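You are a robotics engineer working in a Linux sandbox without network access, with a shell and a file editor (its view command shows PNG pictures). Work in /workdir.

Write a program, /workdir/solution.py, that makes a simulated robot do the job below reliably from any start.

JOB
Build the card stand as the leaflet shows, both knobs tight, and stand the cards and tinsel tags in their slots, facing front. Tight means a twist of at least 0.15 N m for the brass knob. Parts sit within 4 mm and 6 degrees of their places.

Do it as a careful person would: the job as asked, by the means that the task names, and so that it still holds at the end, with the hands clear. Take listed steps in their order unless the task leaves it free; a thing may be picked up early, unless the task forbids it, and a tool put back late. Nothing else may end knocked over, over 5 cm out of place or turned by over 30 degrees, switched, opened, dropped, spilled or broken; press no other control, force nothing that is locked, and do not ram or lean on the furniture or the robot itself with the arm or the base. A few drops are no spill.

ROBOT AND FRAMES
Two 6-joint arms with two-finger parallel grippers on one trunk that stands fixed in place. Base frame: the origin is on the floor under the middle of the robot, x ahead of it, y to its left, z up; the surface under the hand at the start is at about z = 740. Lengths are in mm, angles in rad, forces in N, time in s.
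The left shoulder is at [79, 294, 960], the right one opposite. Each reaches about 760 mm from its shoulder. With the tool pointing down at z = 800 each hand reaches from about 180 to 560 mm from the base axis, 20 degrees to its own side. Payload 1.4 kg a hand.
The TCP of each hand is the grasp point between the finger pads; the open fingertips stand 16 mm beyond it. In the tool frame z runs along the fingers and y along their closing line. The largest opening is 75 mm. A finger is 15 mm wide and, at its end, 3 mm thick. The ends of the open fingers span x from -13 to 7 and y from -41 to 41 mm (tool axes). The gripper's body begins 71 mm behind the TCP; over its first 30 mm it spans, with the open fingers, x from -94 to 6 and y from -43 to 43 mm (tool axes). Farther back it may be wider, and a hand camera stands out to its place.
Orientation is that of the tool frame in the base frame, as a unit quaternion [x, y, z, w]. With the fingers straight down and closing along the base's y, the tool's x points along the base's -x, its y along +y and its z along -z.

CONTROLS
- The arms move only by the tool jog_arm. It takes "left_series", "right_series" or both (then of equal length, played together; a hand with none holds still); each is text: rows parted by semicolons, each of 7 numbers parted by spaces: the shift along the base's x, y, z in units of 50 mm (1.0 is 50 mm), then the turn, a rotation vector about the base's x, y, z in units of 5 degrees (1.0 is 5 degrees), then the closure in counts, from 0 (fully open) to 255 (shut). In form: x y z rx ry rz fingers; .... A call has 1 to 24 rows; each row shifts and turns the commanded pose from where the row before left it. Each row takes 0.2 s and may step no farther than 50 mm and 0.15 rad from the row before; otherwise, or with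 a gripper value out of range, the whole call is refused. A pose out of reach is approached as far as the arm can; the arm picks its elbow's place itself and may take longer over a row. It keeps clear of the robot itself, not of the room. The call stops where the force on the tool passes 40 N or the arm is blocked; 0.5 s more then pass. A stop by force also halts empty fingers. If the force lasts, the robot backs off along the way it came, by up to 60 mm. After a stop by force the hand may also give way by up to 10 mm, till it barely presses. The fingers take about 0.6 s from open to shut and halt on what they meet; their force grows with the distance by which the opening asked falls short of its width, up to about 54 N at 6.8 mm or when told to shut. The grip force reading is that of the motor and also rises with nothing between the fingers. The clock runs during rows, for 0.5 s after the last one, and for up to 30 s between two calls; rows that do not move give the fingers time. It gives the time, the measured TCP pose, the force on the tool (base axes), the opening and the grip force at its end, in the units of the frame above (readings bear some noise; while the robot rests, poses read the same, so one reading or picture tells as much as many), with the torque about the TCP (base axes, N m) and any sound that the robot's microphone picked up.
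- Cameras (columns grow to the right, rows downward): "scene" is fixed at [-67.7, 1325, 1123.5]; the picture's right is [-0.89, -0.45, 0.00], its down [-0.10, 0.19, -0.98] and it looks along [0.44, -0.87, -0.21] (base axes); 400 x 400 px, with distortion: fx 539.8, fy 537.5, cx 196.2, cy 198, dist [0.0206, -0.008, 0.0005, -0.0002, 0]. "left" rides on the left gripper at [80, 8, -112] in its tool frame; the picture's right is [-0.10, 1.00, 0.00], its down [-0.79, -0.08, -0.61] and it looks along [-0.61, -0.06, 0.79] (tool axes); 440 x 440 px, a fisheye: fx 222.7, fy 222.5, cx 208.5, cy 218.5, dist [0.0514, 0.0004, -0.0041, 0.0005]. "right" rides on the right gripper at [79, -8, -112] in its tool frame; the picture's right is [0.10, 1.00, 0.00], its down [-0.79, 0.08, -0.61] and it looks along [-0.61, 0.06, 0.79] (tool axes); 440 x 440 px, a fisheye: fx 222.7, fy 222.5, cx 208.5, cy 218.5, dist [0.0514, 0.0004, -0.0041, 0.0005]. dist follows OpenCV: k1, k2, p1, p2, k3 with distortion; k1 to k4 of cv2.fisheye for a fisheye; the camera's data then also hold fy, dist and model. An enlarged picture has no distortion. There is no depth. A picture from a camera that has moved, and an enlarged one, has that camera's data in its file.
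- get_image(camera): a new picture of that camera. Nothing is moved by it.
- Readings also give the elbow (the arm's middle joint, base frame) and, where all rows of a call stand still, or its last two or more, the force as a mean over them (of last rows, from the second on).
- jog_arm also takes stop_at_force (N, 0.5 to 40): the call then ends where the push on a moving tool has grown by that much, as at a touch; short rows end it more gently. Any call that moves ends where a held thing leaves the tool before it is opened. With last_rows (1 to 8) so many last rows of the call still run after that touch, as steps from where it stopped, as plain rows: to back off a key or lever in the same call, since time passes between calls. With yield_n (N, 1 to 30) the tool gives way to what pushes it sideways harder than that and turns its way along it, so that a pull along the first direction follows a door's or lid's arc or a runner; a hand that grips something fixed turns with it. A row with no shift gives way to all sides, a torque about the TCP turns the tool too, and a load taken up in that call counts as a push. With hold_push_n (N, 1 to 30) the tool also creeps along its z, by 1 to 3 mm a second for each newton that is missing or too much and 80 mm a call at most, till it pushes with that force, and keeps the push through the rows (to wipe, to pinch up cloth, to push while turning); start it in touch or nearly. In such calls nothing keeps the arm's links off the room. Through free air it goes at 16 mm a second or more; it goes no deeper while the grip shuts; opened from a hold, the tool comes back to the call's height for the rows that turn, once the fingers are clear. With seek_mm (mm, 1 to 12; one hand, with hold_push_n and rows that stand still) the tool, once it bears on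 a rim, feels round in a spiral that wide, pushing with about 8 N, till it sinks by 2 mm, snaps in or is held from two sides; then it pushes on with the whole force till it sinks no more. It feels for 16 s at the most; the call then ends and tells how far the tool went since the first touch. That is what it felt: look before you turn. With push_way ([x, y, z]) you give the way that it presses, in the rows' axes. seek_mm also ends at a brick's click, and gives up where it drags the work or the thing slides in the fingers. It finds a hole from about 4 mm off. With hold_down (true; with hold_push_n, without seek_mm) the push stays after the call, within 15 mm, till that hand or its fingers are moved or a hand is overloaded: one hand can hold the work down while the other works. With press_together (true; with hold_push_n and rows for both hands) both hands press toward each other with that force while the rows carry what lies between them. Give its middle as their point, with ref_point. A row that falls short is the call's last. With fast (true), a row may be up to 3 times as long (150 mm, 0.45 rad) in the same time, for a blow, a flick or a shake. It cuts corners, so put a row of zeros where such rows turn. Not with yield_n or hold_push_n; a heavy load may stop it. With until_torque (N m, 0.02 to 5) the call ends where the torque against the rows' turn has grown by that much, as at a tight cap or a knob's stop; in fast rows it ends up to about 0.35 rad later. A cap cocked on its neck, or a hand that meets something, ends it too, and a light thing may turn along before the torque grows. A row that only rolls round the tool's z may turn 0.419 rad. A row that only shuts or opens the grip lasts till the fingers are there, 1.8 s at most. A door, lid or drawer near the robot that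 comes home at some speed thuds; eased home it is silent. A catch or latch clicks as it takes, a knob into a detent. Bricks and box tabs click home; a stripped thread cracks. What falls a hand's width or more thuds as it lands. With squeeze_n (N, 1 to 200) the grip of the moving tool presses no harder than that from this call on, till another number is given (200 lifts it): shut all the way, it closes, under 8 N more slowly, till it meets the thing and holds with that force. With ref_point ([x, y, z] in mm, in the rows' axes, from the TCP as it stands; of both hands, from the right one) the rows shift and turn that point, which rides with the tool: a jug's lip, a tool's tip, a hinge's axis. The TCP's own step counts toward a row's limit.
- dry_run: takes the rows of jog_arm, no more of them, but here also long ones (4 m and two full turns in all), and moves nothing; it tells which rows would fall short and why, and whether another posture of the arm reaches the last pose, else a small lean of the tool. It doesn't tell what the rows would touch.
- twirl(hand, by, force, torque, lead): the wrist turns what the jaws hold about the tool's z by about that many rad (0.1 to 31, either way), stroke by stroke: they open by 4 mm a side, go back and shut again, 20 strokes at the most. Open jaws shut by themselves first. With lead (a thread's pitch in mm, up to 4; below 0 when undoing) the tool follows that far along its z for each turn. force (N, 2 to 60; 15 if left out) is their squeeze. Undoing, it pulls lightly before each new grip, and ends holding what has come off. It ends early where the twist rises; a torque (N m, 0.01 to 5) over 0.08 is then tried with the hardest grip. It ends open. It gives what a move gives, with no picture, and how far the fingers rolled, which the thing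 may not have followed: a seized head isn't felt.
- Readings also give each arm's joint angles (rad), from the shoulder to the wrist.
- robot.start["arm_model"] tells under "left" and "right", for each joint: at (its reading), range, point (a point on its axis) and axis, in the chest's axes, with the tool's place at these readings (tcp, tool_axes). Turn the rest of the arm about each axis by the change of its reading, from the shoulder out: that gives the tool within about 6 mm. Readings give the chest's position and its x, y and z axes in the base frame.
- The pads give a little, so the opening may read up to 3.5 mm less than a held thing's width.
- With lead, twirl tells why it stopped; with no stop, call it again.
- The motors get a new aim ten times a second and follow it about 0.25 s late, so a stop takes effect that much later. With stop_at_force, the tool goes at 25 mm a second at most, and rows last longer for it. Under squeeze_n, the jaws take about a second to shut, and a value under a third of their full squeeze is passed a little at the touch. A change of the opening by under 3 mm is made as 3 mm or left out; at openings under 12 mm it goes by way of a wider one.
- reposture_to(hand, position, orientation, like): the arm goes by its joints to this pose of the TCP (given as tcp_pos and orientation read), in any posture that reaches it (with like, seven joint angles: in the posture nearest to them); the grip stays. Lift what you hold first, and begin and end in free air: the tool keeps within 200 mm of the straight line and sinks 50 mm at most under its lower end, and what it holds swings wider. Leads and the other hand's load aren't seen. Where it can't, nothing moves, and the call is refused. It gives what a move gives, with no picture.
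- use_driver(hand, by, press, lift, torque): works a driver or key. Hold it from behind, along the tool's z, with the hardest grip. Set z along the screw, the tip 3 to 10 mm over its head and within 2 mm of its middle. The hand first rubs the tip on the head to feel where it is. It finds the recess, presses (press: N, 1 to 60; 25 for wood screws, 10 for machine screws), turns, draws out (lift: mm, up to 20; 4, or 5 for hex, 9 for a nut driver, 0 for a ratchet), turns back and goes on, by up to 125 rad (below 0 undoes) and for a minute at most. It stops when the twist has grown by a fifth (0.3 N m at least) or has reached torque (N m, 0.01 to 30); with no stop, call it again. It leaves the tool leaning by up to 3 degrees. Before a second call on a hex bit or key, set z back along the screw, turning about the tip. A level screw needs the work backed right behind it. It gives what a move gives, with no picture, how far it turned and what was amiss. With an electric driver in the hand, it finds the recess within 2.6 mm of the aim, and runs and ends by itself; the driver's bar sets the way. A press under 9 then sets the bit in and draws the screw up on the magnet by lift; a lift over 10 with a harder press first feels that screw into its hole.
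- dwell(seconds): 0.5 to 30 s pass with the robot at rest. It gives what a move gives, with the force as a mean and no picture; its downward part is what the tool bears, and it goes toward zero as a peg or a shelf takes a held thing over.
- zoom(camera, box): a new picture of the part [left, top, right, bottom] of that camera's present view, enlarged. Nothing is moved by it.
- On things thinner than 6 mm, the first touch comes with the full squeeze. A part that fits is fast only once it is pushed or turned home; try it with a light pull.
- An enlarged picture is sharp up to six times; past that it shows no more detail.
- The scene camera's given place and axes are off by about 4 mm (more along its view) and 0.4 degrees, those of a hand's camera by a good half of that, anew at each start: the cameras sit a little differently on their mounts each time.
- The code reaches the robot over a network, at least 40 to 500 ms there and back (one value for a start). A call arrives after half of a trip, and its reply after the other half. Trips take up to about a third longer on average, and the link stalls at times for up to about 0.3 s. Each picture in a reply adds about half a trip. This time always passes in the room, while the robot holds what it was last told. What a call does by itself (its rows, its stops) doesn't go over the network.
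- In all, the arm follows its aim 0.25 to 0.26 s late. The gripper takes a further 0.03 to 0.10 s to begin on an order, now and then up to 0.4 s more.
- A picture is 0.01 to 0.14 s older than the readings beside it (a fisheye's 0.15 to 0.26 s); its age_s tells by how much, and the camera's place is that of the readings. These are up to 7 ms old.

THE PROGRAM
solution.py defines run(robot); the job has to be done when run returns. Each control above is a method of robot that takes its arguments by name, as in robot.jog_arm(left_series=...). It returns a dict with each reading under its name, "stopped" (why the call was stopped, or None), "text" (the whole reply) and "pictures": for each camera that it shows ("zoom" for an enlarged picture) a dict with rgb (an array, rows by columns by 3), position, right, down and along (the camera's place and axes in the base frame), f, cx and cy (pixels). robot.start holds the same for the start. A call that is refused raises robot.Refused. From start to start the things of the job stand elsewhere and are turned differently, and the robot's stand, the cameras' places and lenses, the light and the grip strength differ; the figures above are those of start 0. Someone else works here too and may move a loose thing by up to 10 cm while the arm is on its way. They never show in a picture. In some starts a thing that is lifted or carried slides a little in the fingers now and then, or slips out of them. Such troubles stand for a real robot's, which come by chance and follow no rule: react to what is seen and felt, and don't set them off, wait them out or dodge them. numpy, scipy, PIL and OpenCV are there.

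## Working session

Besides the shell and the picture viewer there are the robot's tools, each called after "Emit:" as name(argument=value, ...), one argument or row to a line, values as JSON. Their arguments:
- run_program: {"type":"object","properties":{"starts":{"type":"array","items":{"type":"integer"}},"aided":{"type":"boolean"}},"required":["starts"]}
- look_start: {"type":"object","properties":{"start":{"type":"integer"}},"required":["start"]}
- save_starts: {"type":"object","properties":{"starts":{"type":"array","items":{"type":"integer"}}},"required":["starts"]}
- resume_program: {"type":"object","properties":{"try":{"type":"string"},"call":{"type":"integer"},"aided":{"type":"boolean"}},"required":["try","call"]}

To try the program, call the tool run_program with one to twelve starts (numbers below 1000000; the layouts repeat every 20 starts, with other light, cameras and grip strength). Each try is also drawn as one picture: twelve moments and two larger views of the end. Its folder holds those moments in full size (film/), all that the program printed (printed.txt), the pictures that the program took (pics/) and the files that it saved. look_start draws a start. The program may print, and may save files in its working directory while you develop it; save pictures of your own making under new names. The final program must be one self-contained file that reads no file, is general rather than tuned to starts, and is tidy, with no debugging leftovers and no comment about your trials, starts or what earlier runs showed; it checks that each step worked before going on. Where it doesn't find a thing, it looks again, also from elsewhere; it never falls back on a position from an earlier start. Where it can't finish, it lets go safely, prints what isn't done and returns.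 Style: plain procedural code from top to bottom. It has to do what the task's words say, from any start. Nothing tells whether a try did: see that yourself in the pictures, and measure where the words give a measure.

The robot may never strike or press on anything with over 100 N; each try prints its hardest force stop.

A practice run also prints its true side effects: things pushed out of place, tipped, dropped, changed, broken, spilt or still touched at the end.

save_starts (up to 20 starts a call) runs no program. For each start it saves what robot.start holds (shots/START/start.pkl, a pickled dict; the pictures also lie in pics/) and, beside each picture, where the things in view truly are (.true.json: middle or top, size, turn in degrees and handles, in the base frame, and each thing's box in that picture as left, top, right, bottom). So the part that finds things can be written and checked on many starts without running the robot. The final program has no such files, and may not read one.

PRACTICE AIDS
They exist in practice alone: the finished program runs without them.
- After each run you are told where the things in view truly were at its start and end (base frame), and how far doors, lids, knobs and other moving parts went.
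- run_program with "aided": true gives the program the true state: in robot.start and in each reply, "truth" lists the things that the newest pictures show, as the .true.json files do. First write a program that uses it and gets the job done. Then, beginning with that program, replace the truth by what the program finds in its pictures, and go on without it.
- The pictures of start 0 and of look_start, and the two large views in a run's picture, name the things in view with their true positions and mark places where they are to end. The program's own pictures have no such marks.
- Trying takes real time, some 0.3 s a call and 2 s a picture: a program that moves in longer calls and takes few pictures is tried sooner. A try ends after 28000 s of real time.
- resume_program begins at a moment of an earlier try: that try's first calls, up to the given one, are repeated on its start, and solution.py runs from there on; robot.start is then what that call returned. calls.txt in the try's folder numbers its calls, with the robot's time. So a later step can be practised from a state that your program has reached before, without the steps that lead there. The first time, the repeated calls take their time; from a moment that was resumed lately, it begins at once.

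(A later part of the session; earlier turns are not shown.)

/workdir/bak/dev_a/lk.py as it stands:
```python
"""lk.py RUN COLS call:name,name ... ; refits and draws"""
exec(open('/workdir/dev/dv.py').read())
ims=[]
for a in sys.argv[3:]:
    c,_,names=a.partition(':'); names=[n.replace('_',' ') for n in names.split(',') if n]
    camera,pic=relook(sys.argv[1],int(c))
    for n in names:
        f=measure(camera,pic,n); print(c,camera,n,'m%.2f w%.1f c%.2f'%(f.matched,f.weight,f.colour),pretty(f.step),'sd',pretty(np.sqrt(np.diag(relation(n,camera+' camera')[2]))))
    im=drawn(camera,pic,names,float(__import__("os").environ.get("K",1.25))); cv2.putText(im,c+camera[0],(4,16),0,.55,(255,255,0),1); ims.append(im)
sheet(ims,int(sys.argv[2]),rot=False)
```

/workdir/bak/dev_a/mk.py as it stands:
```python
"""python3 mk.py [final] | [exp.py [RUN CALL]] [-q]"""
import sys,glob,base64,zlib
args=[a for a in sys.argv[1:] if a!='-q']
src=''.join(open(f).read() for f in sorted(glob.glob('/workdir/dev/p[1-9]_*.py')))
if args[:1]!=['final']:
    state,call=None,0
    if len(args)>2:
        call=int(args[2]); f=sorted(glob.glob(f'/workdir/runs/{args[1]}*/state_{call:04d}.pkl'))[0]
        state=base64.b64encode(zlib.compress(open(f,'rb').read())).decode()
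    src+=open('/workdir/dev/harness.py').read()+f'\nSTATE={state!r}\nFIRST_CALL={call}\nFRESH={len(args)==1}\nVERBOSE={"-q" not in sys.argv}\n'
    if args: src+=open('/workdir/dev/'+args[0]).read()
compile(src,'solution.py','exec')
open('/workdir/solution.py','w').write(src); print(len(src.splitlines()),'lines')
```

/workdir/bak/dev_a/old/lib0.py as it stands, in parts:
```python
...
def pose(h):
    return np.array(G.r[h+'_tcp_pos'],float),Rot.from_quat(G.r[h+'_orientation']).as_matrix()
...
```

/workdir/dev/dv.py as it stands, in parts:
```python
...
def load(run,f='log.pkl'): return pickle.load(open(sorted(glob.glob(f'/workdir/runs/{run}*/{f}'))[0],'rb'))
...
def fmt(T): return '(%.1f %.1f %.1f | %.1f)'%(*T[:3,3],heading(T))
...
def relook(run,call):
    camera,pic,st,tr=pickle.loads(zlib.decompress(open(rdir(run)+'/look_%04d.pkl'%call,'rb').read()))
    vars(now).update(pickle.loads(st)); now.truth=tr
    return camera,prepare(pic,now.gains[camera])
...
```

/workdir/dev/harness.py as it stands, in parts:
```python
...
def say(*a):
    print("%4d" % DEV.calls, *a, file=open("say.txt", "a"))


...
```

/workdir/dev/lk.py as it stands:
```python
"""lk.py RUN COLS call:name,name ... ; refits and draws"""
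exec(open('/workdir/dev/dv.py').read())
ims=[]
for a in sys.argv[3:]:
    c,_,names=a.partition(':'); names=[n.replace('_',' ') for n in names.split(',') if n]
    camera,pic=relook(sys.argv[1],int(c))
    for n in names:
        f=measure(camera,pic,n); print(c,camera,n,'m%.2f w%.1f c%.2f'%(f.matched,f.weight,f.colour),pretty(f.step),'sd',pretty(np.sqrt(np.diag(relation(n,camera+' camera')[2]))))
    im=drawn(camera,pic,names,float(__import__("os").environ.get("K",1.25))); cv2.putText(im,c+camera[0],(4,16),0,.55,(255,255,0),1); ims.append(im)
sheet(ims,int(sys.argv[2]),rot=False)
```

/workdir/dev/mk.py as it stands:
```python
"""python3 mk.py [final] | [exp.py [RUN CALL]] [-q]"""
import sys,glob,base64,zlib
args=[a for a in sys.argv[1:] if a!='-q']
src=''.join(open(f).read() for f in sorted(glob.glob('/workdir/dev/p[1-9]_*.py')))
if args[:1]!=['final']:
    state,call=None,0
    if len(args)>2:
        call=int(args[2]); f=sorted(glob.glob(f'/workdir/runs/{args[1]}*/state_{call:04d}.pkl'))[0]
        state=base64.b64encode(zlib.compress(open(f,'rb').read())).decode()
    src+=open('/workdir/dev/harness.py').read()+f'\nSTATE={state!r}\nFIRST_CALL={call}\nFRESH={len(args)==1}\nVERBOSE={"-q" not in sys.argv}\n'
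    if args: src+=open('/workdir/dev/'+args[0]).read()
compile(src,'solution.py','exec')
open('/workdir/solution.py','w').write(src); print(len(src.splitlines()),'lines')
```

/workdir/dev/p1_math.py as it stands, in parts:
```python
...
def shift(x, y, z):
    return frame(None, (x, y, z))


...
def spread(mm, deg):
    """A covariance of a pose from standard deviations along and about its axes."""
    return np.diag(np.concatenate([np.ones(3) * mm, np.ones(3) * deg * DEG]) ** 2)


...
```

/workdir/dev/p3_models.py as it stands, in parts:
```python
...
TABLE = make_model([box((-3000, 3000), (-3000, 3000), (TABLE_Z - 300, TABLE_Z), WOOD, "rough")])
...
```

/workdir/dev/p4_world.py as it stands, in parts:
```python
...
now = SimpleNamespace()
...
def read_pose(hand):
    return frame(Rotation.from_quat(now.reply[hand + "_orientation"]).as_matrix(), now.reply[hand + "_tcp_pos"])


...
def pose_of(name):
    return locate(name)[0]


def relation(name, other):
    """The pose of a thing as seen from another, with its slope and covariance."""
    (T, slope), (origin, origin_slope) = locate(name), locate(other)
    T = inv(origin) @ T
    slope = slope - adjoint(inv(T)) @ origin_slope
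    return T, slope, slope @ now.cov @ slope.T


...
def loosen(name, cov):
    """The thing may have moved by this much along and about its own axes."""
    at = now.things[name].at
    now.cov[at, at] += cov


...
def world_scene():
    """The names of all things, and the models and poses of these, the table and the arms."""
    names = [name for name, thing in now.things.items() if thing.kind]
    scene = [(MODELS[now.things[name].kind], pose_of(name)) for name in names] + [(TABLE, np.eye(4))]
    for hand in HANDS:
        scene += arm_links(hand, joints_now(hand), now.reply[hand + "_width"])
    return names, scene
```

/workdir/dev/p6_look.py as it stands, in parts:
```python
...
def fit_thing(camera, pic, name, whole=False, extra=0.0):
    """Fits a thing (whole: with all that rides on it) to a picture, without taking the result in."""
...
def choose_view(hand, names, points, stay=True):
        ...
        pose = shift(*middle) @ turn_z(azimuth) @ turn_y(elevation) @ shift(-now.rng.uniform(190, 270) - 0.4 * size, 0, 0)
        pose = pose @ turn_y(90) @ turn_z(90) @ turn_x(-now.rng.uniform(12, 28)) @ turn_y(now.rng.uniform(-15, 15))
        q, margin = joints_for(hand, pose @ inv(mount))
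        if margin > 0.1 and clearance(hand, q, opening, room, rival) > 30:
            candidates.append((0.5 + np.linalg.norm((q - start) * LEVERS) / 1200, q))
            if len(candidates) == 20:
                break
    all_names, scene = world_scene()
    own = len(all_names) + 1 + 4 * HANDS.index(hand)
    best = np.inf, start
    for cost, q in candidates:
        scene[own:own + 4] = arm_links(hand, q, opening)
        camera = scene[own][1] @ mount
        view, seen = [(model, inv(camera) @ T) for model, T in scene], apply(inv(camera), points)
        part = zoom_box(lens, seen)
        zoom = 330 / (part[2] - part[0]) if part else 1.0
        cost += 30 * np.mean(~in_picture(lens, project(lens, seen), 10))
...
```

```bash
cd /workdir/dev; cat p2_vision.py; cat dv.py | head -70
```

```text
# ---------------------------------------------------------------- models made of convex solids

def hull(points, colour, kind="solid"):
    """A convex piece. A "mark" is no obstacle, a "shiny" one shows only its outline, a "rough" one no edge."""
    points = np.array(points, float)
    h = ConvexHull(points)
    planes = h.equations[np.unique(h.equations.round(5) + 0.0, axis=0, return_index=True)[1]]
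    edges = [points[np.delete(simplex, k)] for i, simplex in enumerate(h.simplices)
             for k, j in enumerate(h.neighbors[i]) if i < j and h.equations[i, :3] @ h.equations[j, :3] < 0.999]
    return dict(points=points, planes=planes, edges=[] if kind == "rough" else edges, colour=colour, kind=kind)


def box(xs, ys, zs, colour, kind="solid"):
    return hull([(x, y, z) for x in xs for y in ys for z in zs], colour, kind)


def prism(outline, axis, ends, colour, kind="solid"):
    return hull([np.insert(np.array(p, float), axis, end) for p in outline for end in ends], colour, kind)


def around(middle, size):
    return middle - size / 2, middle + size / 2


def disc(radius, corners, y=0.0):
    return [(radius * np.cos(a), y + radius * np.sin(a)) for a in np.arange(corners) * 2 * np.pi / corners]


def make_model(pieces, blocks=None):
    """Pieces to be seen, and six-sided blocks to keep clear of (the pieces' own, if none are given)."""
    most = max(len(p["planes"]) for p in pieces)
    points = np.vstack([p["points"] for p in pieces])
    blocks = [p if len(p["points"]) == 8 else box(*zip(p["points"].min(0), p["points"].max(0)), 0)
              for p in blocks or pieces if p["kind"] != "mark"]
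    return dict(planes=np.array([p["planes"][np.arange(most) % len(p["planes"])] for p in pieces]),
                colours=np.array([p["colour"] for p in pieces], float),
                shade=np.array([0.0 if p["kind"] == "shiny" else 0.33 for p in pieces]),
                edges=np.array([e for p in pieces for e in p["edges"]]).reshape(-1, 2, 3),
                middles=np.array([p["points"].mean(0) + np.ptp(p["points"], axis=0) * t for p in pieces for t in (-0.3, 0, 0.3)]),
                low=points.min(0), high=points.max(0),
                blocks=np.array([np.vstack([b["planes"], np.insert(b["points"], 3, 1, 1)]) for b in blocks]))


def cast(scene, rays, up):
    """What rays from the camera meet in a scene of (model, pose): depth, shaded colour, index."""
    depth, colour, index = np.full(len(rays), 1e5), np.zeros((len(rays), 3)), np.full(len(rays), -1)
    for i, (model, C) in enumerate(scene):
        origin, d = inv(C)[:3, 3], rays @ C[:3, :3] + 1e-12
        a, b = (model["low"] - origin) / d, (model["high"] - origin) / d
        near, far = np.minimum(a, b).max(1), np.maximum(a, b).min(1)
        k = np.flatnonzero((near <= far) & (far > 0) & (near < depth))
        if not len(k):
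            continue
        normals = model["planes"][..., :3]
        slope = (d[k] @ normals.reshape(-1, 3).T).reshape(len(k), *normals.shape[:2]) + 3e-11
        t = -(normals @ origin + model["planes"][..., 3]) / slope
        entry = np.where(slope < 0, t, -1e9)
        first = entry.max(2)
        first[(first > np.where(slope > 0, t, 1e9).min(2)) | (first < 0)] = 1e6
        solid, row = first.argmin(1), np.arange(len(k))
        hit = first[row, solid] < depth[k]
        rise = normals[solid, entry[row, solid].argmax(1)] @ (up @ C[:3, :3])
        shaded = model["colours"][solid] * (1 + model["shade"][solid] * (rise - 1))[:, None]
        depth[k[hit]], colour[k[hit]], index[k[hit]] = first[row, solid][hit], shaded[hit], i
    return depth, colour, index


# ---------------------------------------------------------------- pictures

def prepare(picture, gain=1.0):
    """Adds the balanced, smoothed image and the camera's pose as it is read."""
    axes = np.array([picture["right"], picture["down"], picture["along"]], float).T
    u, _, vt = np.linalg.svd(axes)
    return dict(picture, image=cv2.GaussianBlur((picture["rgb"] * gain).astype(np.float32), (0, 0), 0.6),
                pose=frame(u @ vt, picture["position"]))


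def project(pic, P):
    """Pixels of points given in the camera's axes."""
    x, y, z = P[..., 0], P[..., 1], P[..., 2]
    k = pic.get("dist")
    if pic.get("model") == "fisheye":
        r = np.maximum(np.hypot(x, y), 1e-9)
        t = np.minimum(np.arctan2(r, z), 1.7)
        s = t * (1 + k[0] * t ** 2 + k[1] * t ** 4 + k[2] * t ** 6 + k[3] * t ** 8) / r
    else:
        s = 1 / np.maximum(z, 1e-3)
        if k is not None:
            r2 = np.minimum((x * x + y * y) * s * s, 0.6)
            s = s * (1 + k[0] * r2 + k[1] * r2 ** 2)
    return np.stack([pic["cx"] - 0.5 + pic["f"] * x * s, pic["cy"] - 0.5 + pic.get("fy", pic["f"]) * y * s], -1)


def in_picture(pic, uv, margin=3):
    size = pic["image"].shape[0]
    inside = (uv.min(-1) > margin) & (uv.max(-1) < size - 1 - margin)
    if pic.get("model") == "fisheye":
        inside &= np.hypot(uv[..., 0] - pic["cx"], uv[..., 1] - pic["cy"]) < 232 - margin
    return inside


def sample(pic, uv):
    flat = uv.reshape(-1, uv.shape[-2], 2).astype(np.float32)
    values = cv2.remap(pic["image"], flat[..., 0], flat[..., 1], cv2.INTER_LINEAR, borderMode=cv2.BORDER_REPLICATE)
    return values.reshape(*uv.shape[:-1], 3)


# ---------------------------------------------------------------- fitting a model's edges to pictures

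def edge_points(pic, scene, group, up, spacing=7):
    """Points on the visible edges of the group's models: how each moves across its edge in the picture
    with a step of the group's first model, and the colours on its two sides."""
    C = scene[group[0]][1]
    edges = np.concatenate([apply(inv(C) @ scene[i][1], scene[i][0]["edges"]) for i in group])
    start, span = edges[:, 0], edges[:, 1] - edges[:, 0]
    gap = max(1.5, spacing * max(np.linalg.norm(apply(C, start), axis=1).min(), 120) / pic["f"])
    counts = np.maximum(1, np.round(np.linalg.norm(span, axis=1) / gap)).astype(int)
    edge = np.repeat(np.arange(len(counts)), counts)
    part = (np.arange(len(edge)) - np.repeat(np.cumsum(counts) - counts, counts) + 0.5) / counts[edge]
    local = start[edge] + span[edge] * part[:, None]
    P, way = apply(C, local), unit(span[edge]) @ C[:3, :3].T
    uv = project(pic, P)
    along = project(pic, P + way) - uv
    extent = np.linalg.norm(along, axis=1) * np.linalg.norm(span[edge], axis=1)
    keep = np.flatnonzero(in_picture(pic, uv) & (P[:, 2] > 10) & (extent > 3.5))
    keep = keep[cast(scene, unit(P[keep]), up)[0] > np.linalg.norm(P[keep], axis=1) - 0.4]
    rays, aside = unit(P[keep]), unit(np.cross(P[keep], way[keep]))
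    (_, minus, hit_minus), (_, plus, hit_plus) = [cast(scene, unit(rays + s * aside / pic["f"]), up) for s in (-0.5, 0.5)]
    contrast = np.linalg.norm(plus - minus, axis=1) / (np.linalg.norm(plus + minus, axis=1) + 1)
    good = (contrast > 0.04) & (np.minimum(hit_minus, hit_plus) >= 0) & (np.isin(hit_minus, group) | np.isin(hit_plus, group))
    keep, aside = keep[good], aside[good]
    if len(keep) < 3:
        return None
    P, uv, along = P[keep], uv[keep], unit(along[keep])
    normal = along[:, ::-1] * (-1, 1)
    slope = np.stack([((project(pic, P + 0.1 * e) - uv) * normal).sum(1) / 0.1 for e in np.eye(3)], 1)
    sign = np.sign((slope * aside).sum(1))[:, None]
    slope = slope * sign @ C[:3, :3]
    return dict(J=np.hstack([slope, np.cross(local[keep], slope)]), uv=uv, along=along, normal=normal * sign,
                extent=extent[keep], plus=plus[good], minus=minus[good], local=local[keep], edge=edge[keep],
                share=0.5 / np.sqrt(np.bincount(edge[keep])[edge[keep]]))


def edge_samples(pic, scene, group, up, cov):
    """The edge points, each with the strongest edges of the right colours that the picture shows across it."""
    found = edge_points(pic, scene, group, up)
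    if not found:
        return None
    J, uv, along, normal, extent, plus, minus = (found[k] for k in "J uv along normal extent plus minus".split())
    reach = int(np.clip(3 * np.sqrt(np.percentile((J @ cov * J).sum(1), 90)) + 4, 6, 70))
    line = uv[:, None] + normal[:, None] * np.arange(-reach, reach + 1)[:, None]
    width = np.minimum(extent / 4, 2.5)[:, None, None] * along[:, None]
    rgb = sum(sample(pic, line + s * width) for s in (-1, -0.5, 0, 0.5, 1)) / 5
    shading = 0.12 * (plus[:, :, None] * plus[:, None] + minus[:, :, None] * minus[:, None])
    noise = (0.004 * (plus + minus).sum(1) ** 2 / 3 + 20)[:, None, None] * np.eye(3)
    weights = unit(np.linalg.solve(shading + noise, (plus - minus)[..., None])[..., 0])
    response = np.gradient((rgb * weights[:, None]).sum(2), axis=1)
    level = gaussian_filter1d(np.linalg.norm(rgb, axis=2), 3, axis=1) + 40
    strength = np.clip((response / level - 0.006) / 0.05, 0, None)
    left, right = np.roll(response, 1, 1), np.roll(response, -1, 1)
    peak = (response > left) & (response >= right) & in_picture(pic, line, 1)
    peak[:, [0, -1]] = False
    strength = np.where(peak, strength / (1 + strength), 0)
    offset = np.arange(-reach, reach + 1) + (right - left) / np.maximum(2 * (2 * response - left - right), 1e-6) * peak
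    best = np.argsort(-strength, axis=1)[:, :8]
    return dict(found, offset=np.take_along_axis(offset, best, 1), strength=np.take_along_axis(strength, best, 1))


def edge_match(found, moved, sigma):
    """How well each sample, moved by so many pixels, lies on an edge, and where that edge is."""
    pull = found["strength"] * np.exp(-0.5 * ((found["offset"] - moved[:, None]) / sigma) ** 2)
    total = pull.sum(1)
    return total, (pull * found["offset"]).sum(1) / (total + 1e-9)


def slide_to_edges(found, d, mean, prior, sigmas):
    """Moves the step d to the nearest good match of the edges; gives it with its information and score."""
    J = found["J"]
    for sigma in sigmas:
        total, goal = edge_match(found, J @ d, sigma)
        weight = total / (total + 0.15) * found["share"] / sigma ** 2
        information = J.T @ (J * weight[:, None])
        d = np.linalg.solve(information + prior, J.T @ (weight * goal) + prior @ mean)
    total = edge_match(found, J @ d, 1.0)[0]
    score = (np.log1p(np.minimum(total, 1) / 0.15) * found["share"]).sum() - 0.5 * (d - mean) @ prior @ (d - mean)
    return d, information, score


def search_starts(found, mean, cov, count):
    """The best of many steps drawn from the prior."""
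    J = found["J"]
    pick = np.unique(np.linspace(0, len(J) - 1, 300).astype(int))
    scale = np.sqrt((J @ cov * J).sum(1).mean())
    sigma = max(1.0, scale / 4)
    grid = np.arange(-80, 81)
    table = found["strength"][pick, :, None] * np.exp(-0.5 * ((found["offset"][pick, :, None] - grid) / sigma) ** 2)
    table = np.log1p(table.max(1) / 0.15) * found["share"][pick, None] * len(J) / len(pick)
    draws = np.random.default_rng(0).standard_normal((6000 if scale > 3 else 600, 6))
    steps = mean + 1.2 * draws @ np.linalg.cholesky(cov).T
    cells = np.clip(np.round(steps @ J[pick].T).astype(int) + 80, 0, 160)
    score = table[np.arange(len(pick)), cells].sum(1) - 0.3 * (draws ** 2).sum(1)
    return [np.zeros(6)] + list(steps[np.argsort(-score)[:count]]), sigma


def fit_model(pics, scene, group, up, cov):
    """Fits a rigid group of the scene to pictures from one place. Gives the step from its expected pose,
    what the pictures tell of that step, the share of edge points that lie on an edge, and their weight."""
    expected = scene[group[0]][1]
    cov = cov + spread(0.02, 0.01)
    C, prior, window = expected, np.linalg.inv(cov), cov
    for stage in range(4):
        moved = [(model, C @ inv(expected) @ T if i in group else T) for i, (model, T) in enumerate(scene)]
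        parts = [p for p in (edge_samples(pic, moved, group, up, window) for pic in pics) if p]
        if not parts:
            return np.zeros(6), np.zeros((6, 6)), 0.0, 0
        found = {key: np.concatenate([p[key] for p in parts]) for key in parts[0]}
        mean = pose_step(inv(C) @ expected)
        starts, sigma = search_starts(found, mean, cov, 10) if stage == 0 else ([np.zeros(6)], 2.0 if stage == 1 else 1.0)
        sigmas = list(np.geomspace(sigma, 1.0, 6)) + [0.8, 0.7, 0.7]
        d, information, _ = max((slide_to_edges(found, s, mean, prior, sigmas) for s in starts), key=lambda r: r[2])
        C = C @ step_pose(d)
        window = cov * 0.05
        if stage and np.abs(found["J"] @ d).mean() < 0.4:
            break
    total = edge_match(found, found["J"] @ d, 0.8)[0]
    matched = ((total > 0.08) * found["share"]).sum() / found["share"].sum()
    return pose_step(inv(expected) @ C), information, matched, found["share"].sum()


# ---------------------------------------------------------------- colours, and the search for a thing on the table

def seen_colours(pic, scene, index, up, count=400):
    """The expected and the true colours of points on a model, as far as they are in view."""
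    model, C = scene[index]
    rays = unit(apply(C, np.random.default_rng(0).uniform(model["low"], model["high"], (count, 3))))
    uv = project(pic, rays)
    _, expected, hit = cast(scene, rays, up)
    keep = in_picture(pic, uv) & (hit == index) & (rays[:, 2] > 0)
    return expected[keep], sample(pic, uv[None])[0][keep]


def colour_match(seen, expected):
    """From 0 to 1: hue counts for much, brightness for little."""
    red, green, blue = np.moveaxis(np.log((seen + 12) / (expected + 12)), -1, 0)
    level = (red + green + blue) / 3
    return np.exp(-((red - level) ** 2 + (green - level) ** 2 + (blue - level) ** 2) / 0.08 - level ** 2 / 0.8)


def template(group, eye):
    """Of a group of (model, pose) as seen from a point: points on level edges with their headings,
    and points on faces with their colours."""
    scene, up = [(model, shift(*-eye) @ T) for model, T in group], np.array([0, 0, 1.0])
    edges = np.concatenate([apply(T, model["edges"]) for model, T in group])
    edges = edges[(np.abs(edges[:, 0, 2] - edges[:, 1, 2]) < 0.1) & (np.linalg.norm(edges[:, 1] - edges[:, 0], axis=1) > 12)]
    rim = np.array([[*(a + (b - a) * t), np.arctan2(b[1] - a[1], b[0] - a[0])] for a, b in edges
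                    for t in np.linspace(0, 1, 2 + int(np.sqrt(np.linalg.norm(b - a)) / 2))[1:-1]])
    rays = rim[:, :3] - eye
    rim = rim[cast(scene, unit(rays), up)[0] > np.linalg.norm(rays, axis=1) - 0.5]
    rng = np.random.default_rng(0)
    rays = unit(np.vstack([apply(T, [*rng.uniform(m["low"], m["high"], (4 + 20 // len(group), 3)), *m["middles"]])
                           for m, T in scene]))
    depth, colours, hit = cast(scene, rays, up)
    return rim, (eye + rays * depth[:, None])[hit >= 0], colours[hit >= 0]


def search_plane(pic, camera, pattern, middle, reach, headings, count):
    """The likeliest places and headings of a template on the table, within reach of a point."""
    rim, face, colours = pattern
    cell, inner = 4.0, int(reach / 4)
    border = int(np.linalg.norm(np.vstack([rim[:, :2], face[:, :2]]), axis=1).max() / cell) + 2
    steps = np.arange(-inner - border, inner + border + 1) * cell
    grid = np.stack(np.meshgrid(middle[0] + steps, middle[1] + steps, indexing="ij"), -1)

    @lru_cache(maxsize=None)
    def flattened(level):
        P = apply(inv(camera), np.insert(grid, 2, TABLE_Z + 7 * level, 2)).astype(np.float32)
        uv = project(pic, P)
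        rgb = sample(pic, uv)
        return rgb, in_picture(pic, uv), np.gradient(np.log(rgb + 20), axis=(0, 1))

    @lru_cache(maxsize=None)
    def edges_along(level, way):
        _, inside, (gx, gy) = flattened(level)
        sine, cosine = np.sin(way * np.pi / 12), np.cos(way * np.pi / 12)
        across, along = (np.sqrt(cv2.transform(g * g, np.ones((1, 3)))) for g in (gy * cosine - gx * sine, gx * cosine + gy * sine))
        return cv2.GaussianBlur(np.clip(across - 0.5 * along, 0, 0.15) / 0.15 * inside, (0, 0), 0.8)

    @lru_cache(maxsize=None)
    def likeness(level, colour):
        rgb, inside, _ = flattened(level)
        return cv2.GaussianBlur(colour_match(rgb, np.array(colour, np.float32)) * inside, (0, 0), 0.8)

    tints = [likeness(round(p[2] / 7), tuple(np.round(c / 8) * 8)) for p, c in zip(face, colours)]
    scores = np.zeros((len(headings), 2 * inner + 1, 2 * inner + 1), np.float32)
    for score, angle in zip(scores, headings):
        lines = [edges_along(round(p[2] / 7), round((p[3] + angle * DEG) * 12 / np.pi) % 12) for p in rim]
        for layers, points in ((lines, rim), (tints, face)):
            cells = np.round(apply(turn_z(angle), points[:, :3])[:, :2] / cell).astype(int) + border
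            score += sum(layer[i:i + len(score), j:j + len(score)] for layer, (i, j) in zip(layers, cells)) / len(points)
    peaks = np.argwhere(scores == maximum_filter(scores, (5, 7, 7)))
    peaks = peaks[np.argsort(-scores[tuple(peaks.T)])[:count]]
    return [(scores[a, i, j], shift(*grid[border + i, border + j], TABLE_Z) @ turn_z(headings[a])) for a, i, j in peaks]
import glob,pickle,time,json,sys
for _f in sorted(glob.glob('/workdir/dev/p[1-9]_*.py')): exec(compile(open(_f).read(),_f,'exec'))
from PIL import Image
np.set_printoptions(precision=2,suppress=True,linewidth=170)
def load(run,f='log.pkl'): return pickle.load(open(sorted(glob.glob(f'/workdir/runs/{run}*/{f}'))[0],'rb'))
def overlay(pic,scene,groups,up,k=2):
    im=cv2.resize(pic['rgb'],None,fx=k,fy=k,interpolation=cv2.INTER_CUBIC)
    for w in groups:
        f=edge_samples(pic,scene,w,up,spread(.01,.01))
        if not f: continue
        tot,_=edge_match(f,np.zeros(len(f['uv'])),0.8)
        for uv,t in zip(f['uv'],tot):
            cv2.circle(im,tuple(np.round(((uv+.5)*k-.5)*8).astype(int)),7,(0,255,0) if t>.08 else (255,0,255),-1,cv2.LINE_AA,3)
    return im
def sheet(ims,cols,path='/workdir/pics/a.png',rot=True):
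    h=max(i.shape[0] for i in ims); w=max(i.shape[1] for i in ims)
    W=np.zeros((h*((len(ims)+cols-1)//cols),w*cols,3),np.uint8)
    for n,i in enumerate(ims): W[n//cols*h:n//cols*h+i.shape[0],n%cols*w:n%cols*w+i.shape[1]]=i[::-1,::-1] if rot else i
    Image.fromarray(W).save(path)
def ray(pic,C,u,v,rot=True):
    if rot: u,v=439-u,439-v
    x=(u+.5-pic['cx'])/pic['f']; y=(v+.5-pic['cy'])/pic.get('fy',pic['f'])
    if pic.get('model')=='fisheye':
        r=np.hypot(x,y); t=r; k=pic['dist']
        for _ in range(9): t=r/(1+k[0]*t**2+k[1]*t**4+k[2]*t**6+k[3]*t**8)
        x,y=x/r*np.tan(t),y/r*np.tan(t)
    W=inv(C); return W[:3,3],W[:3,:3]@unit(np.array([x,y,1]))
def onplane(r,ax,val): o,d=r; return (o+d*(val-o[ax])/d[ax]).round(1)
def truth(s):
    seen={}
    for c in ['scene','left','right']:
        for t in json.load(open(f'/workdir/shots/{s%20}/pics/000_{c}.true.json'))['things']: seen[(t['name'],tuple(t['centre']))]=t
    T=list(seen.values()); g=lambda n:sorted([t for t in T if t['name']==n],key=lambda t:t['centre'][0])
    b=g('stand base')[0]; sd=g('stepped side')[0]; po=g('post')
    o=dict(base=shift(*b['centre'][:2],740)@turn_z(b['yaw']+90),rack=shift(*sd['centre'][:2],740)@turn_z(sd['yaw']+90))
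    a,c=np.array(po[0]['centre']),np.array(po[1]['centre']); m=(a+c)/2
    o['post tray']=shift(m[0],m[1],740)@turn_z(np.arctan2(*(c-a)[1::-1])/DEG); o['all']=T
    for n,k in(('red rail',)*2,('green rail',)*2,('blue rail',)*2,('top bar','bar')):
        t=g(n)[0]; o[k]=shift(*t['centre'])@turn_z(t['yaw']-90)@shift(0,0,-10 if k=='bar' else -13)
    return o
def fmt(T): return '(%.1f %.1f %.1f | %.1f)'%(*T[:3,3],heading(T))
import zlib
def say(*a): print(*a)
def pretty(step): return "[%5.1f %5.1f %5.1f |%5.1f %5.1f %5.1f]" % tuple(step / [1, 1, 1, DEG, DEG, DEG])
def rdir(run): return sorted(glob.glob(f'/workdir/runs/{run}*'))[0]
def thaw(run,call): vars(now).update(pickle.load(open(rdir(run)+'/state_%04d.pkl'%call,'rb')))
def relook(run,call):
    camera,pic,st,tr=pickle.loads(zlib.decompress(open(rdir(run)+'/look_%04d.pkl'%call,'rb').read()))
    vars(now).update(pickle.loads(st)); now.truth=tr
    return camera,prepare(pic,now.gains[camera])
def looks(run): return sorted(int(f[-8:-4]) for f in glob.glob(rdir(run)+'/look_*.pkl'))
def drawn(camera,pic,names,k=1.5):
    all_names,scene,up=view_from(pose_of(camera+' camera'))
    im=overlay(pic,scene,[[all_names.index(n)] for n in names],up,k)
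    return im if camera=='scene' else im[::-1,::-1].copy()
def who(hand,q,opening,load=None):
    links=arm_links(hand,q,opening); out=[]
    items=[(n,placed(n)) for n,t in now.things.items() if t.kind and t.parent not in HANDS]+list(zip(('table','trunk','leaflet','tub'),now.furniture))
    parts=[('%s%d'%(n,i),b[None]) for n,l in zip(('hand','wrist','fore','upper'),links[:3]) for i,b in enumerate(blocks_of([l]))]
    if load: parts+=[('load',blocks_of([(load[0],links[0][1]@load[1])]))]
    out=[(round(gap(b,blocks_of([it])),1),p,n) for p,b in parts for n,it in items]
    return sorted(out)[:4]
```

```bash
cd /workdir/dev; cat > /tmp/a.py <<'E'
exec(open('/workdir/dev/dv.py').read())
for c in (4,82,84,92):
    camera,pic=relook('021_start5',c)
    print(c,camera,pic.get('model'),[fmt(pose_of(n)) for n in ('red rail','base')], np.sqrt(np.diag(relation('red rail',camera+' camera')[2]))[:3])
print([ (t['name'],t['centre']) for t in now.truth][:6])
E
python3 /tmp/a.py;  K=1 python3 lk.py 021_start5 3 82:base 84:red_rail 93:red_rail
```

```text
4 left fisheye ['(4500.0 0.0 0.0 | 0.0)', '(428.0 91.0 740.0 | -1.0)'] [ 18.81 144.07  51.17]
82 left None ['(358.0 402.9 760.8 | 92.0)', '(421.5 96.3 739.8 | 1.4)'] [ 2.97 13.01 11.73]
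84 left fisheye ['(378.1 402.9 754.8 | -88.3)', '(422.1 96.1 739.8 | 1.3)'] [1.74 6.13 4.57]
92 left fisheye ['(360.4 89.9 810.1 | 0.8)', '(422.4 95.9 739.8 | 1.3)'] [0.59 2.65 3.  ]
[('stand base', [424.0, 97.0, 768.0]), ('stepped side', [404.0, 215.0, 806.0]), ('stepped side', [409.0, -21.0, 806.0]), ('red rail', [362.0, 107.0, 824.0]), ('green rail', [360.0, 509.0, 770.0]), ('blue rail', [366.0, 353.0, 770.0])]
82 left base m0.93 w35.3 c0.88 [  0.7   0.6  -4.8 |  0.4   0.4   0.0] sd [  1.2   1.1   0.7 |  0.2   0.2   0.2]
84 left red rail m0.90 w42.4 c0.66 [  1.4  -3.0   1.8 | -0.7  -0.7  -0.1] sd [  0.9   0.9   1.5 |  0.4   2.0   0.1]
93 right red rail m0.76 w64.4 c0.68 [ -0.8   0.3  -0.8 | -2.5  -0.8   0.7] sd [  0.6   1.3   0.4 |  0.2   0.7   0.2]
```

View /workdir/pics/a.png

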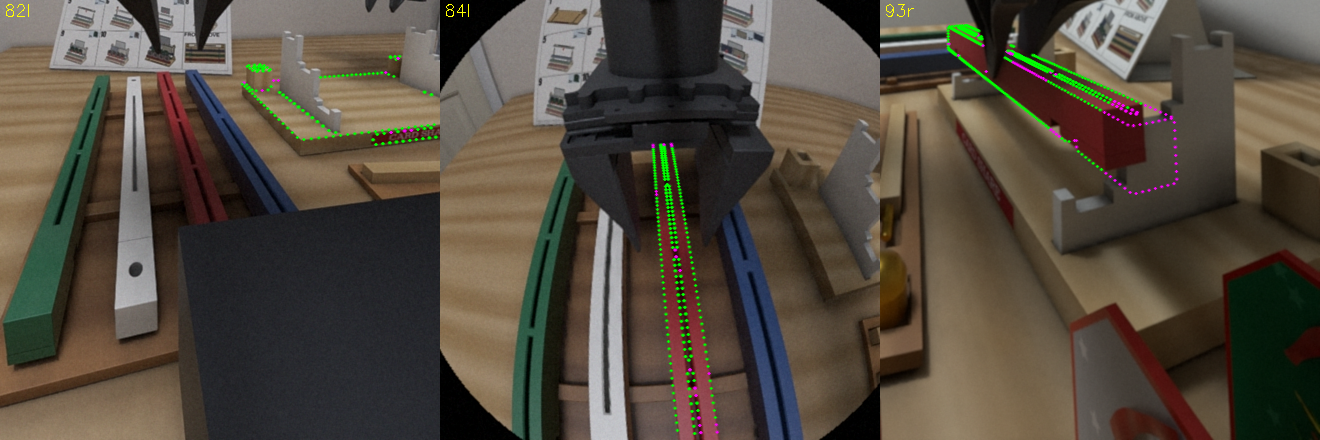

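```bash
cd /workdir/dev; python3 - <<'E'
import re
s=open('p4_world.py').read()
s=s.replace('''    """The names of all things, and the models and poses of these, the table and the arms."""''','''    """The names of all things, and the models and poses of these, the table, the trunk and the arms."""''')
s=s.replace("for name in names] + [(TABLE, np.eye(4))]","for name in names] + now.furniture[:2]")
open('p4_world.py','w').write(s)
s=open('p6_look.py').read()
s=s.replace("own = len(all_names) + 1 + 4","own = len(all_names) + 2 + 4")
open('p6_look.py','w').write(s)
E
cat > /tmp/a.py <<'E'
exec(open('/workdir/dev/dv.py').read())
for c in (84,92,93,107):
    out=[]
    for y in (0,-45,-30,-15,15,30,45,79):
        camera,pic=relook('021_start5',c); n='red rail'; th=now.things[n]; t=time.time()
        if y:
            th.pose=th.pose@shift(0,y,0); loosen(n,spread((0.5,7,1.5),0.5))
        f=fit_thing(camera,pic,n); out.append('%d>%.1f m%.2f w%.0f c%.2f M%.1f'%(y,y+f.step[1],f.matched,f.weight,f.colour,f.merit))
    print(c,'%.2fs'%(time.time()-t),' | '.join(out))
E
python3 /tmp/a.py
```

```text
84 0.07s 0>-3.0 m0.90 w42 c0.66 M11.1 | -45>-49.4 m0.86 w37 c0.71 M9.5 | -30>-34.0 m0.85 w42 c0.70 M10.1 | -15>-19.5 m0.91 w42 c0.68 M11.8 | 15>9.5 m0.94 w42 c0.67 M12.3 | 30>25.4 m0.95 w41 c0.64 M11.9 | 45>41.0 m0.88 w43 c0.63 M10.1 | 79>72.4 m0.91 w37 c0.65 M10.0
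92 0.06s 0>-1.1 m0.77 w37 c0.46 M4.6 | -45>-50.3 m0.82 w35 c0.47 M5.2 | -30>-32.1 m0.86 w35 c0.45 M5.6 | -15>-12.4 m0.83 w40 c0.46 M6.1 | 15>16.1 m0.89 w38 c0.49 M7.2 | 30>26.4 m0.84 w38 c0.48 M6.3 | 45>41.8 m0.83 w35 c0.49 M5.6 | 79>83.3 m0.82 w35 c0.54 M5.9
93 0.09s 0>0.3 m0.76 w64 c0.68 M11.4 | -45>-47.0 m0.57 w71 c0.57 M2.7 | -30>-31.3 m0.59 w70 c0.60 M3.6 | -15>-5.6 m0.73 w64 c0.67 M9.7 | 15>20.2 m0.91 w61 c0.71 M17.8 | 30>20.5 m0.90 w61 c0.71 M17.6 | 45>42.5 m0.71 w60 c0.70 M8.7 | 79>74.5 m0.64 w51 c0.65 M4.7
107 0.07s 0>0.8 m0.75 w61 c0.62 M9.4 | -45>-46.3 m0.56 w67 c0.55 M2.2 | -30>-34.0 m0.61 w66 c0.55 M4.0 | -15>-3.4 m0.74 w61 c0.61 M8.9 | 15>18.3 m0.94 w57 c0.64 M16.3 | 30>18.3 m0.93 w58 c0.64 M16.0 | 45>44.5 m0.67 w58 c0.62 M6.0 | 79>72.4 m0.62 w51 c0.58 M3.4
```

```bash
cd /workdir/runs; python3 - <<'E'
import pickle,glob,re,collections
C=collections.Counter()
for f in glob.glob('*/log.pkl'):
  try: L=pickle.load(open(f,'rb'))
  except Exception as e: continue
  for row in L:
    r=row[-1]
    if not isinstance(r,dict): continue
    for l in r.get('text','').split('\n'):
        if not re.match(r'(time_s|left_|right_|chest)',l):
            C[(re.sub(r'-?\d+\.?\d*','#',l)[:300], bool(r.get('stopped')))]+=1
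for k,v in C.most_common(20): print(v,k)
E
```

```text
493 ('', False)
436 ("left joints allow a turn about the tool's z of: [#, #]", False)
294 ("right joints allow a turn about the tool's z of: [#, #]", False)
122 ('taken', False)
121 ('# times; it has an f, cx and cy of its own', False)
12 ('stops so far: #, the hardest at # N', False)
3 ("left hand out of reach, approached as far as the arm can: row # (row #: the arm would meet the robot's body; short by # mm and # rad)", False)
1 ('left hand out of reach, approached as far as the arm can: row # (row #: joint # at its end (# is at the shoulder); short by # mm and # rad)', False)
1 ("right joints allow a turn about the tool's z of: [#, #]", True)
1 ('stops so far: #, the hardest at # N', True)
1 ('stopped in row # (right hand): the force on the tool passed its limit at # N (the readings are from after the stop); the commanded pose is now the measured one', True)
```

```bash
cd /workdir/dev; sed -n '1,/^def leaflet_steps/p' p7_grips.py
```

```text
# ---------------------------------------------------------------- choosing grips

HANDOVER_COST = 7.0


def pad_places(kind):
    """Where the middle of the pads may lie on a part, (y, z), and what speaks against it."""
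    half, top = MODELS[kind]["high"][1:]
    if kind == "post":
        return [(y, z, 0.9 * y + abs(z - 110) / 40) for y in (0, 3, 5, 7, 9) for z in (80, 110, 150)]
    if kind == "knob":
        return [(0, 17, 0)]
    if kind == "side":
        return [(-8, 56, 0), (-40, 94, 1), (-46, 60, 1.5), (-46, 25, 2), (40, 18, 2), (0, 18, 2)]
    if kind in BEAMS:
        return [(y, top - 12, abs(y) / 25) for y in range(-90, 91, 30)]
    if "tag" in kind:
        places = [(0, 87, 0), (0, 91, 1.5), (13, 86, 0.3), (14, 90, 1.8), (27, 78, 1.2), (27, 14, 2)]
    else:
        places = [(y, top - down, y / 35 + cost) for y in (0, half / 2, half - 14) for down, cost in ((14, 0), (8, 1.5))]
        places += [(half - 14, top * part, 2) for part in (0.7, 0.45, 0.15)]
    return places + [(-y, z, cost) for y, z, cost in places if y]


def twins(kind):
    """The turns that leave a part as it is."""
    return [turn_z(a) for a in range(0, 360, 180 if kind in BEAMS else {"post": 90, "knob": 20}.get(kind, 360))]


def make_grip(kind, pose, width, cost=0.0, number=-1):
    """A grip: the tool's pose in the part, the width held, a cost, and how far back the fingers stand clear."""
    back = 36.0
    while gap(blocks_of([(hand_model(0), pose @ shift(0, 0, -back))]), MODELS[kind]["blocks"]) < 16:
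        back += 6
    return SimpleNamespace(pose=pose, width=width, cost=cost, number=number, back=shift(0, 0, -back))


@lru_cache(maxsize=None)
def grips_of(kind):
    """The grips by a part's faces."""
    model, grips = MODELS[kind], []
    for y, z, cost in pad_places(kind):
        faces = [(shift(0, y, z), 2 * model["high"][0])]
        if kind in BEAMS:
            faces.append((shift(0, y, model["high"][2] / 2) @ turn_y(90), model["high"][2]))
        for (middle, width), angle, flip in product(faces, range(-180, 180, 15), (90, -90)):
            pose = middle @ turn_x(angle) @ turn_z(flip) @ turn_y(180) @ inv(PAD)
            hand = blocks_of([(hand_model(round(width + 4)), pose)])
            if gap(hand[:4], model["blocks"]) > 12 and gap(hand[4:], model["blocks"]) > 1:
                grips.append(make_grip(kind, pose, width, cost, len(grips)))
    return grips


def options(kind, pose, rise, grips, hands=HANDS, swings=(), askew=0, leeway=0):
    """The ways in which an arm can reach a part at a pose, lift it, back off from it and swing it about its axis;
    cheapest first. A hand that stands askew about that axis rolls the part as it shuts."""
    found = []
    for grip, twin, hand in product(grips, twins(kind), hands):
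        tool = pose @ turn_z(askew) @ twin @ grip.pose
        if tool[2, 2] > 0.2:
            continue
        poses = [tool, tool @ grip.back, shift(0, 0, rise) @ tool] + [pose @ turn_z(a) @ twin @ grip.pose for a in swings]
        margin, least = 1.0, 0.06 - 0.015 * leeway
        for T in poses:
            margin = min(margin, joints_for(hand, T)[1]) if margin > least else margin
        if margin > least:
            cost = grip.cost + 14 * max(0, 0.25 - margin) + 1.5 * (1 + tool[2, 2]) + abs(askew) / 4
            found.append(SimpleNamespace(cost=cost, hand=hand, grip=grip, twin=twin, tool=tool, poses=poses, askew=askew,
                                         leeway=leeway, full=None))
    return sorted(found, key=lambda option: option.cost)


def full_cost(option, room, slacks):
    """An option's cost with its nearness to other things, with the jaws wider than the part by the best of some slacks."""
    if option.full is None:
        option.full = np.inf
        for k, slack in enumerate(slacks):
            least, opening = 10.0, option.grip.width + slack
            for T in option.poses + [option.tool @ shift(0, 0, -20)]:
                if least > 1 - option.leeway:
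                    least = min(least, clearance(option.hand, joints_for(option.hand, T)[0], opening, room))
            cost = option.cost + 0.45 * (10 - least) + 2 * k
            if least > 1 - option.leeway and cost < option.full:
                option.full, option.opening = cost, opening
            if least > 6:
                break
    return option.full


def cheapest(choices, room, slacks, count):
    found = []
    for option in choices:
        if len(found) >= count:
            break
        if full_cost(option, room, slacks) < np.inf:
            found.append(option)
    return sorted(found, key=lambda option: option.full)


def present_grip(hand):
    """The grip in which a hand holds its part."""
    thing = now.things[now.arms[hand].held]
    return make_grip(thing.kind, inv(thing.pose), now.arms[hand].width)


# ---------------------------------------------------------------- passing a part from hand to hand

def crowding(held, grip):
    """What speaks against taking a part in one grip from a hand that holds it in another."""
    holder = blocks_of([(hand_model(round(held.width + 16)), held.pose)])
    apart = min(gap(holder, blocks_of([(hand_model(round(grip.width + 20)), grip.pose @ back)])) for back in (np.eye(4), grip.back))
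    return 0.25 * max(0, 20 - apart) if apart > (6 if held.number < 0 else 10) else np.inf


def meeting_place(hand, held, grip, kind):
    """Joint angles at which this hand can pass a part from one grip to the other hand's, or None."""
    taker, room, load = other(hand), fixtures(), (MODELS[kind], inv(held.pose))
    between = inv(held.pose) @ grip.pose
    starts = joints_now(hand), joints_now(taker)

    def rate(T):
        (own, own_margin), (q, margin) = joints_for(hand, T), joints_for(taker, T @ between)
        margin = min(margin, own_margin)
        if margin > 0.12:
            margin = min(margin, joints_for(taker, T @ between @ grip.back)[1], joints_for(hand, T @ held.back)[1])
        way = np.linalg.norm((own - starts[0]) * LEVERS) + np.linalg.norm((q - starts[1]) * LEVERS)
        return way / 800 + 10 * max(0, 0.45 - margin) + np.linalg.norm(T[:3, 3] - (380, -40, 1020)) / 200, margin, T, own, q

    found = [rate(T) for T in now.meetings[hand]]
    for _ in range(300):
        toward, pitch = -SIDE[hand] * now.rng.uniform(-20, 110), now.rng.uniform(0, 110)
        found.append(rate(tool_pose(now.rng.uniform((280, -250, 900), (500, 150, 1150)), toward + now.rng.uniform(-120, 120), pitch, toward)))
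    for size in (1.0, 0.5):
        found.sort(key=lambda f: f[0])
        if found[0][1] < -0.3 * size:
            return None
        found += [rate(f[2] @ step_pose(now.rng.normal(size=6) * np.repeat((50, 0.3), 3) * size)) for f in found[:25] * 6]
    for _, _, T, own, q in sorted((f for f in found if f[1] > 0.12), key=lambda f: f[0])[:80]:
        mine, its = arm_links(hand, own, held.width), arm_links(taker, q, grip.width + 20)
        behind = joints_for(taker, T @ between @ grip.back)[0]
        if (min(gap(blocks_of(mine[1:]), blocks_of(its)), gap(blocks_of(mine), blocks_of(its[1:]))) > 15
                and clearance(hand, own, held.width, room, None, load) > 25 and clearance(taker, q, 50, room) > 25
                and clearance(taker, behind, 50, room) > 20):
            now.meetings[hand] = now.meetings[hand][-20:] + [T]
            return own
    return None


def plan_passing(kind, starts, places, best):
    """The cheapest way from one of these holds to one of these places by one or two handovers, if it costs less
    than best: (cost, the hold to start from, the other hand's grip, where they meet)."""
    def turned(grip):
        return [SimpleNamespace(**dict(vars(grip), pose=twin @ grip.pose)) for twin in twins(kind)]

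    ways = [(start.full + place.full + HANDOVER_COST, start, place.grip, None)
            for start, place in product(starts, places) if start.hand != place.hand]
    ways += [(start.full + place.full + 2 * HANDOVER_COST + middle.cost + now.rng.random(), start, middle, place.grip)
             for start, place in product(starts[:6], places[:8]) if start.hand == place.hand for middle in grips_of(kind)]
    tried = 0
    for cost, start, first, last in sorted(ways, key=lambda way: way[0]):
        if cost >= best[0] - 0.5 or tried > (60 if best[0] == np.inf else 12):
            break
        for grip, after in product(turned(first), turned(last) if last else [None]):
            total = cost + crowding(start.grip, grip)
            if after and total < best[0]:
                total += crowding(grip, after)
            if total < best[0] - 0.5:
                tried += 1
                meeting = meeting_place(start.hand, start.grip, grip, kind)
                if meeting is not None and (not after or meeting_place(other(start.hand), grip, after, kind) is not None):
                    best = total, start, grip, meeting
    return best


def choose_pick(name, places):
    """The best way to pick a part up, with a view to placing it in one of these ways."""
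    kind, room, best = now.things[name].kind, fixtures([name]), (np.inf, None)
    for askews in [(0,), (-12, 12, -22, 22)][:1 + (kind == "post")]:
        picks = sorted((pick for a in askews for pick in options(kind, pose_of(name), 35, grips_of(kind), askew=a)), key=lambda p: p.cost)
        by_grip = {}
        for place in places:
            by_grip.setdefault((place.hand, place.grip.number), []).append(place)
        pairs = [(pick, place) for pick in picks for place in by_grip.get((pick.hand, pick.grip.number), [])]
        for pick, place in sorted(pairs, key=lambda pair: pair[0].cost + pair[1].cost):
            if pick.cost + place.cost >= best[0]:
                break
            if full_cost(place, room, [12]) < np.inf:
                best = min(best, (full_cost(pick, room, [20, 10]) + place.full, pick), key=lambda b: b[0])
        if picks and places and kind != "knob" and best[0] > picks[0].cost + places[0].cost + HANDOVER_COST:
            best = plan_passing(kind, cheapest(picks, room, [20, 10], 120), cheapest(places, room, [12], 40), best)
        if best[0] < np.inf:
            return best[1]
    raise Trouble("no grip on the " + name)


def choose_handover(hand, step, places):
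    """How the hand can place the part that it holds, or else the other hand's grip on it and where they meet."""
    kind, room, held = now.things[step.name].kind, fixtures(), present_grip(hand)
    here = cheapest(places_for(step, [held], [hand], leeway=3), room, [12], 20)
    best = (here[0].full - 4 if here else np.inf, None, None, None)
    if kind != "knob":
        best = plan_passing(kind, [SimpleNamespace(hand=hand, grip=held, full=0.0)], cheapest(places, room, [12], 40), best)
    if best[0] == np.inf:
        raise Trouble("no way to place the " + step.name)
    return (None, *best[2:]) if best[1] else (here[0], None, None)


# ---------------------------------------------------------------- the places in the stand

SIDE_FOOT, POST_FOOT, SLOT_DEPTH = 8.0, 26.0, 12.0


def make_step(name, supports, depth):
    """A part, the poses of its seat on what carries it, and how deep it goes in."""
    return SimpleNamespace(name=name, supports=supports, depth=depth)


def leaflet_steps():
```

```bash
cd /workdir/dev; cat > /tmp/a.py <<'E'
exec(open('/workdir/dev/dv.py').read())
import re
for f in sorted(glob.glob('/workdir/runs/*/log.pkl')):
  try: L=pickle.load(open(f,'rb'))
  except Exception: continue
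  if not L or not isinstance(L,list) or len(L[0])!=4: continue
  if not any('out of reach' in r[-1].get('text','') for r in L): continue
  print(f); prev=None; show=0
  for c,n,kw,r in L:
    if 'left_series' in kw:
        rows=np.array([[float(v) for v in x.split()] for x in kw['left_series'].split(';')])
        d=rows[:,:3].sum(0)*50; p=np.array(r['left_tcp_pos'])
        t=[l for l in r['text'].split('\n') if 'reach' in l]
        if t: show=4
        if show and prev is not None: print(c,len(rows),'cmd',d.round(1),'moved',(p-prev).round(1),p,t[0][-130:] if t else ''); show-=1
        prev=p
E
python3 /tmp/a.py
```

```text
/workdir/runs/018_start5/log.pkl
209 22 cmd [-154.8   14.4 -148. ] moved [-19.9  -9.2 -17.6] [ 364.5 -277.2 1171. ]  reach, approached as far as the arm can: row 2 (row 2: joint 4 at its end (1 is at the shoulder); short by 16.0 mm and 0.035 rad)
/workdir/runs/020_start14/log.pkl
7 9 cmd [-25.  70.   0.] moved [-3.8 68.  35.7] [226.8 296.9 810.9] nd out of reach, approached as far as the arm can: row 6 (row 6: the arm would meet the robot's body; short by 7.0 mm and 0.0 rad)
8 9 cmd [ -0. -70.   0.] moved [ -0.9 -69.8   1.7] [225.9 227.1 812.6] 
9 9 cmd [-25.  70.   0.] moved [-9.8 69.7 22.1] [216.1 296.8 834.7] d out of reach, approached as far as the arm can: row 7 (row 7: the arm would meet the robot's body; short by 16.0 mm and 0.0 rad)
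10 8 cmd [-36.1 -66.8 -59.7] moved [ -5.9 -45.2  -0.7] [210.2 251.6 834. ] nd out of reach, approached as far as the arm can: row 3 (row 3: the arm would meet the robot's body; short by 6.0 mm and 0.0 rad)
```

```bash
cd /workdir/dev; cat > x6.py <<'E'
def experiment():
    hand="left"
    def show(l):
        say(l,'aim',now.arms[hand].aim[:3,3],'read',read_pose(hand)[:3,3],[x[-150:] for x in now.reply['text'].split('\n') if 'reach' in x], now.reply['stopped'])
    def raw(rows):
        now.reply=now.robot.jog_arm(left_series=';'.join('%f %f %f 0 0 0 0'%tuple(np.array(r)/50) for r in rows))
        now.arms[hand].aim=shift(*np.sum(rows,0))@now.arms[hand].aim
    raw([(0,0,0)]); show('start')
    raw([(0,0,30)]*6+[(0,0,-30)]*6); show('up and down')
    raw([(0,0,30)]*6); show('up')
    raw([(0,0,0)]*2); show('rest')
    raw([(0,0,-30)]*3); show('down half')
    raw([(0,0,-30)]*3); show('down')
E
python3 mk.py x6.py
```

```text
1972 lines
```

Emit:
run_program(
  starts=[0],
  aided=true,
)

```text
start 0: the program ran to its end; ended at 6 s after 6 calls; force stops 0; side effects: none; picture: runs/022_start0/film.png
truly, at the start (base frame, mm): stand base middle [522.0, 12.0, 768.0], turned -99.0 degrees; stepped side middle [323.0, -377.0, 804.0], turned -93.0 degrees; stepped side middle [403.0, -382.0, 804.0], turned -93.0 degrees; red rail middle [466.0, 295.0, 770.0], turned -1.0 degrees; green rail middle [444.0, 491.0, 759.0], turned 40.0 degrees; blue rail middle [346.0, 83.0, 773.0], turned -101.0 degrees; post middle [298.0, 29.0, 753.0], turned 170.0 degrees; post middle [342.0, 28.0, 753.0], turned -176.0 degrees; top bar middle [467.0, 347.0, 767.0], turned -1.0 degrees; tinsel tag middle [350.0, -255.0, 795.0], turned -93.0 degrees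; tinsel tag middle [393.0, -258.0, 795.0], turned -93.0 degrees; tinsel tag middle [479.0, -263.0, 795.0], turned -93.0 degrees; tinsel tag middle [565.0, -268.0, 795.0], turned -93.0 degrees; tinsel tag middle [307.0, -253.0, 795.0], turned -93.0 degrees; tinsel tag middle [436.0, -260.0, 795.0], turned -93.0 degrees; tinsel tag middle [522.0, -265.0, 795.0], turned -93.0 degrees
truly, at the end (base frame, mm): stand base middle [522.0, 12.0, 768.0], turned -99.0 degrees; stepped side middle [323.0, -377.0, 804.0], turned -93.0 degrees; stepped side middle [403.0, -382.0, 804.0], turned -93.0 degrees; red rail middle [466.0, 295.0, 770.0], turned -1.0 degrees; green rail middle [444.0, 491.0, 759.0], turned 40.0 degrees; blue rail middle [346.0, 83.0, 773.0], turned -101.0 degrees; post middle [298.0, 29.0, 753.0], turned 170.0 degrees; post middle [342.0, 28.0, 753.0], turned -176.0 degrees; top bar middle [467.0, 347.0, 767.0], turned -1.0 degrees; tinsel tag middle [350.0, -255.0, 795.0], turned -93.0 degrees; tinsel tag middle [393.0, -258.0, 795.0], turned -93.0 degrees; tinsel tag middle [479.0, -263.0, 795.0], turned -93.0 degrees; tinsel tag middle [565.0, -268.0, 795.0], turned -93.0 degrees; tinsel tag middle [307.0, -253.0, 795.0], turned -93.0 degrees; tinsel tag middle [436.0, -260.0, 795.0], turned -93.0 degrees; tinsel tag middle [522.0, -265.0, 795.0], turned -93.0 degrees
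```

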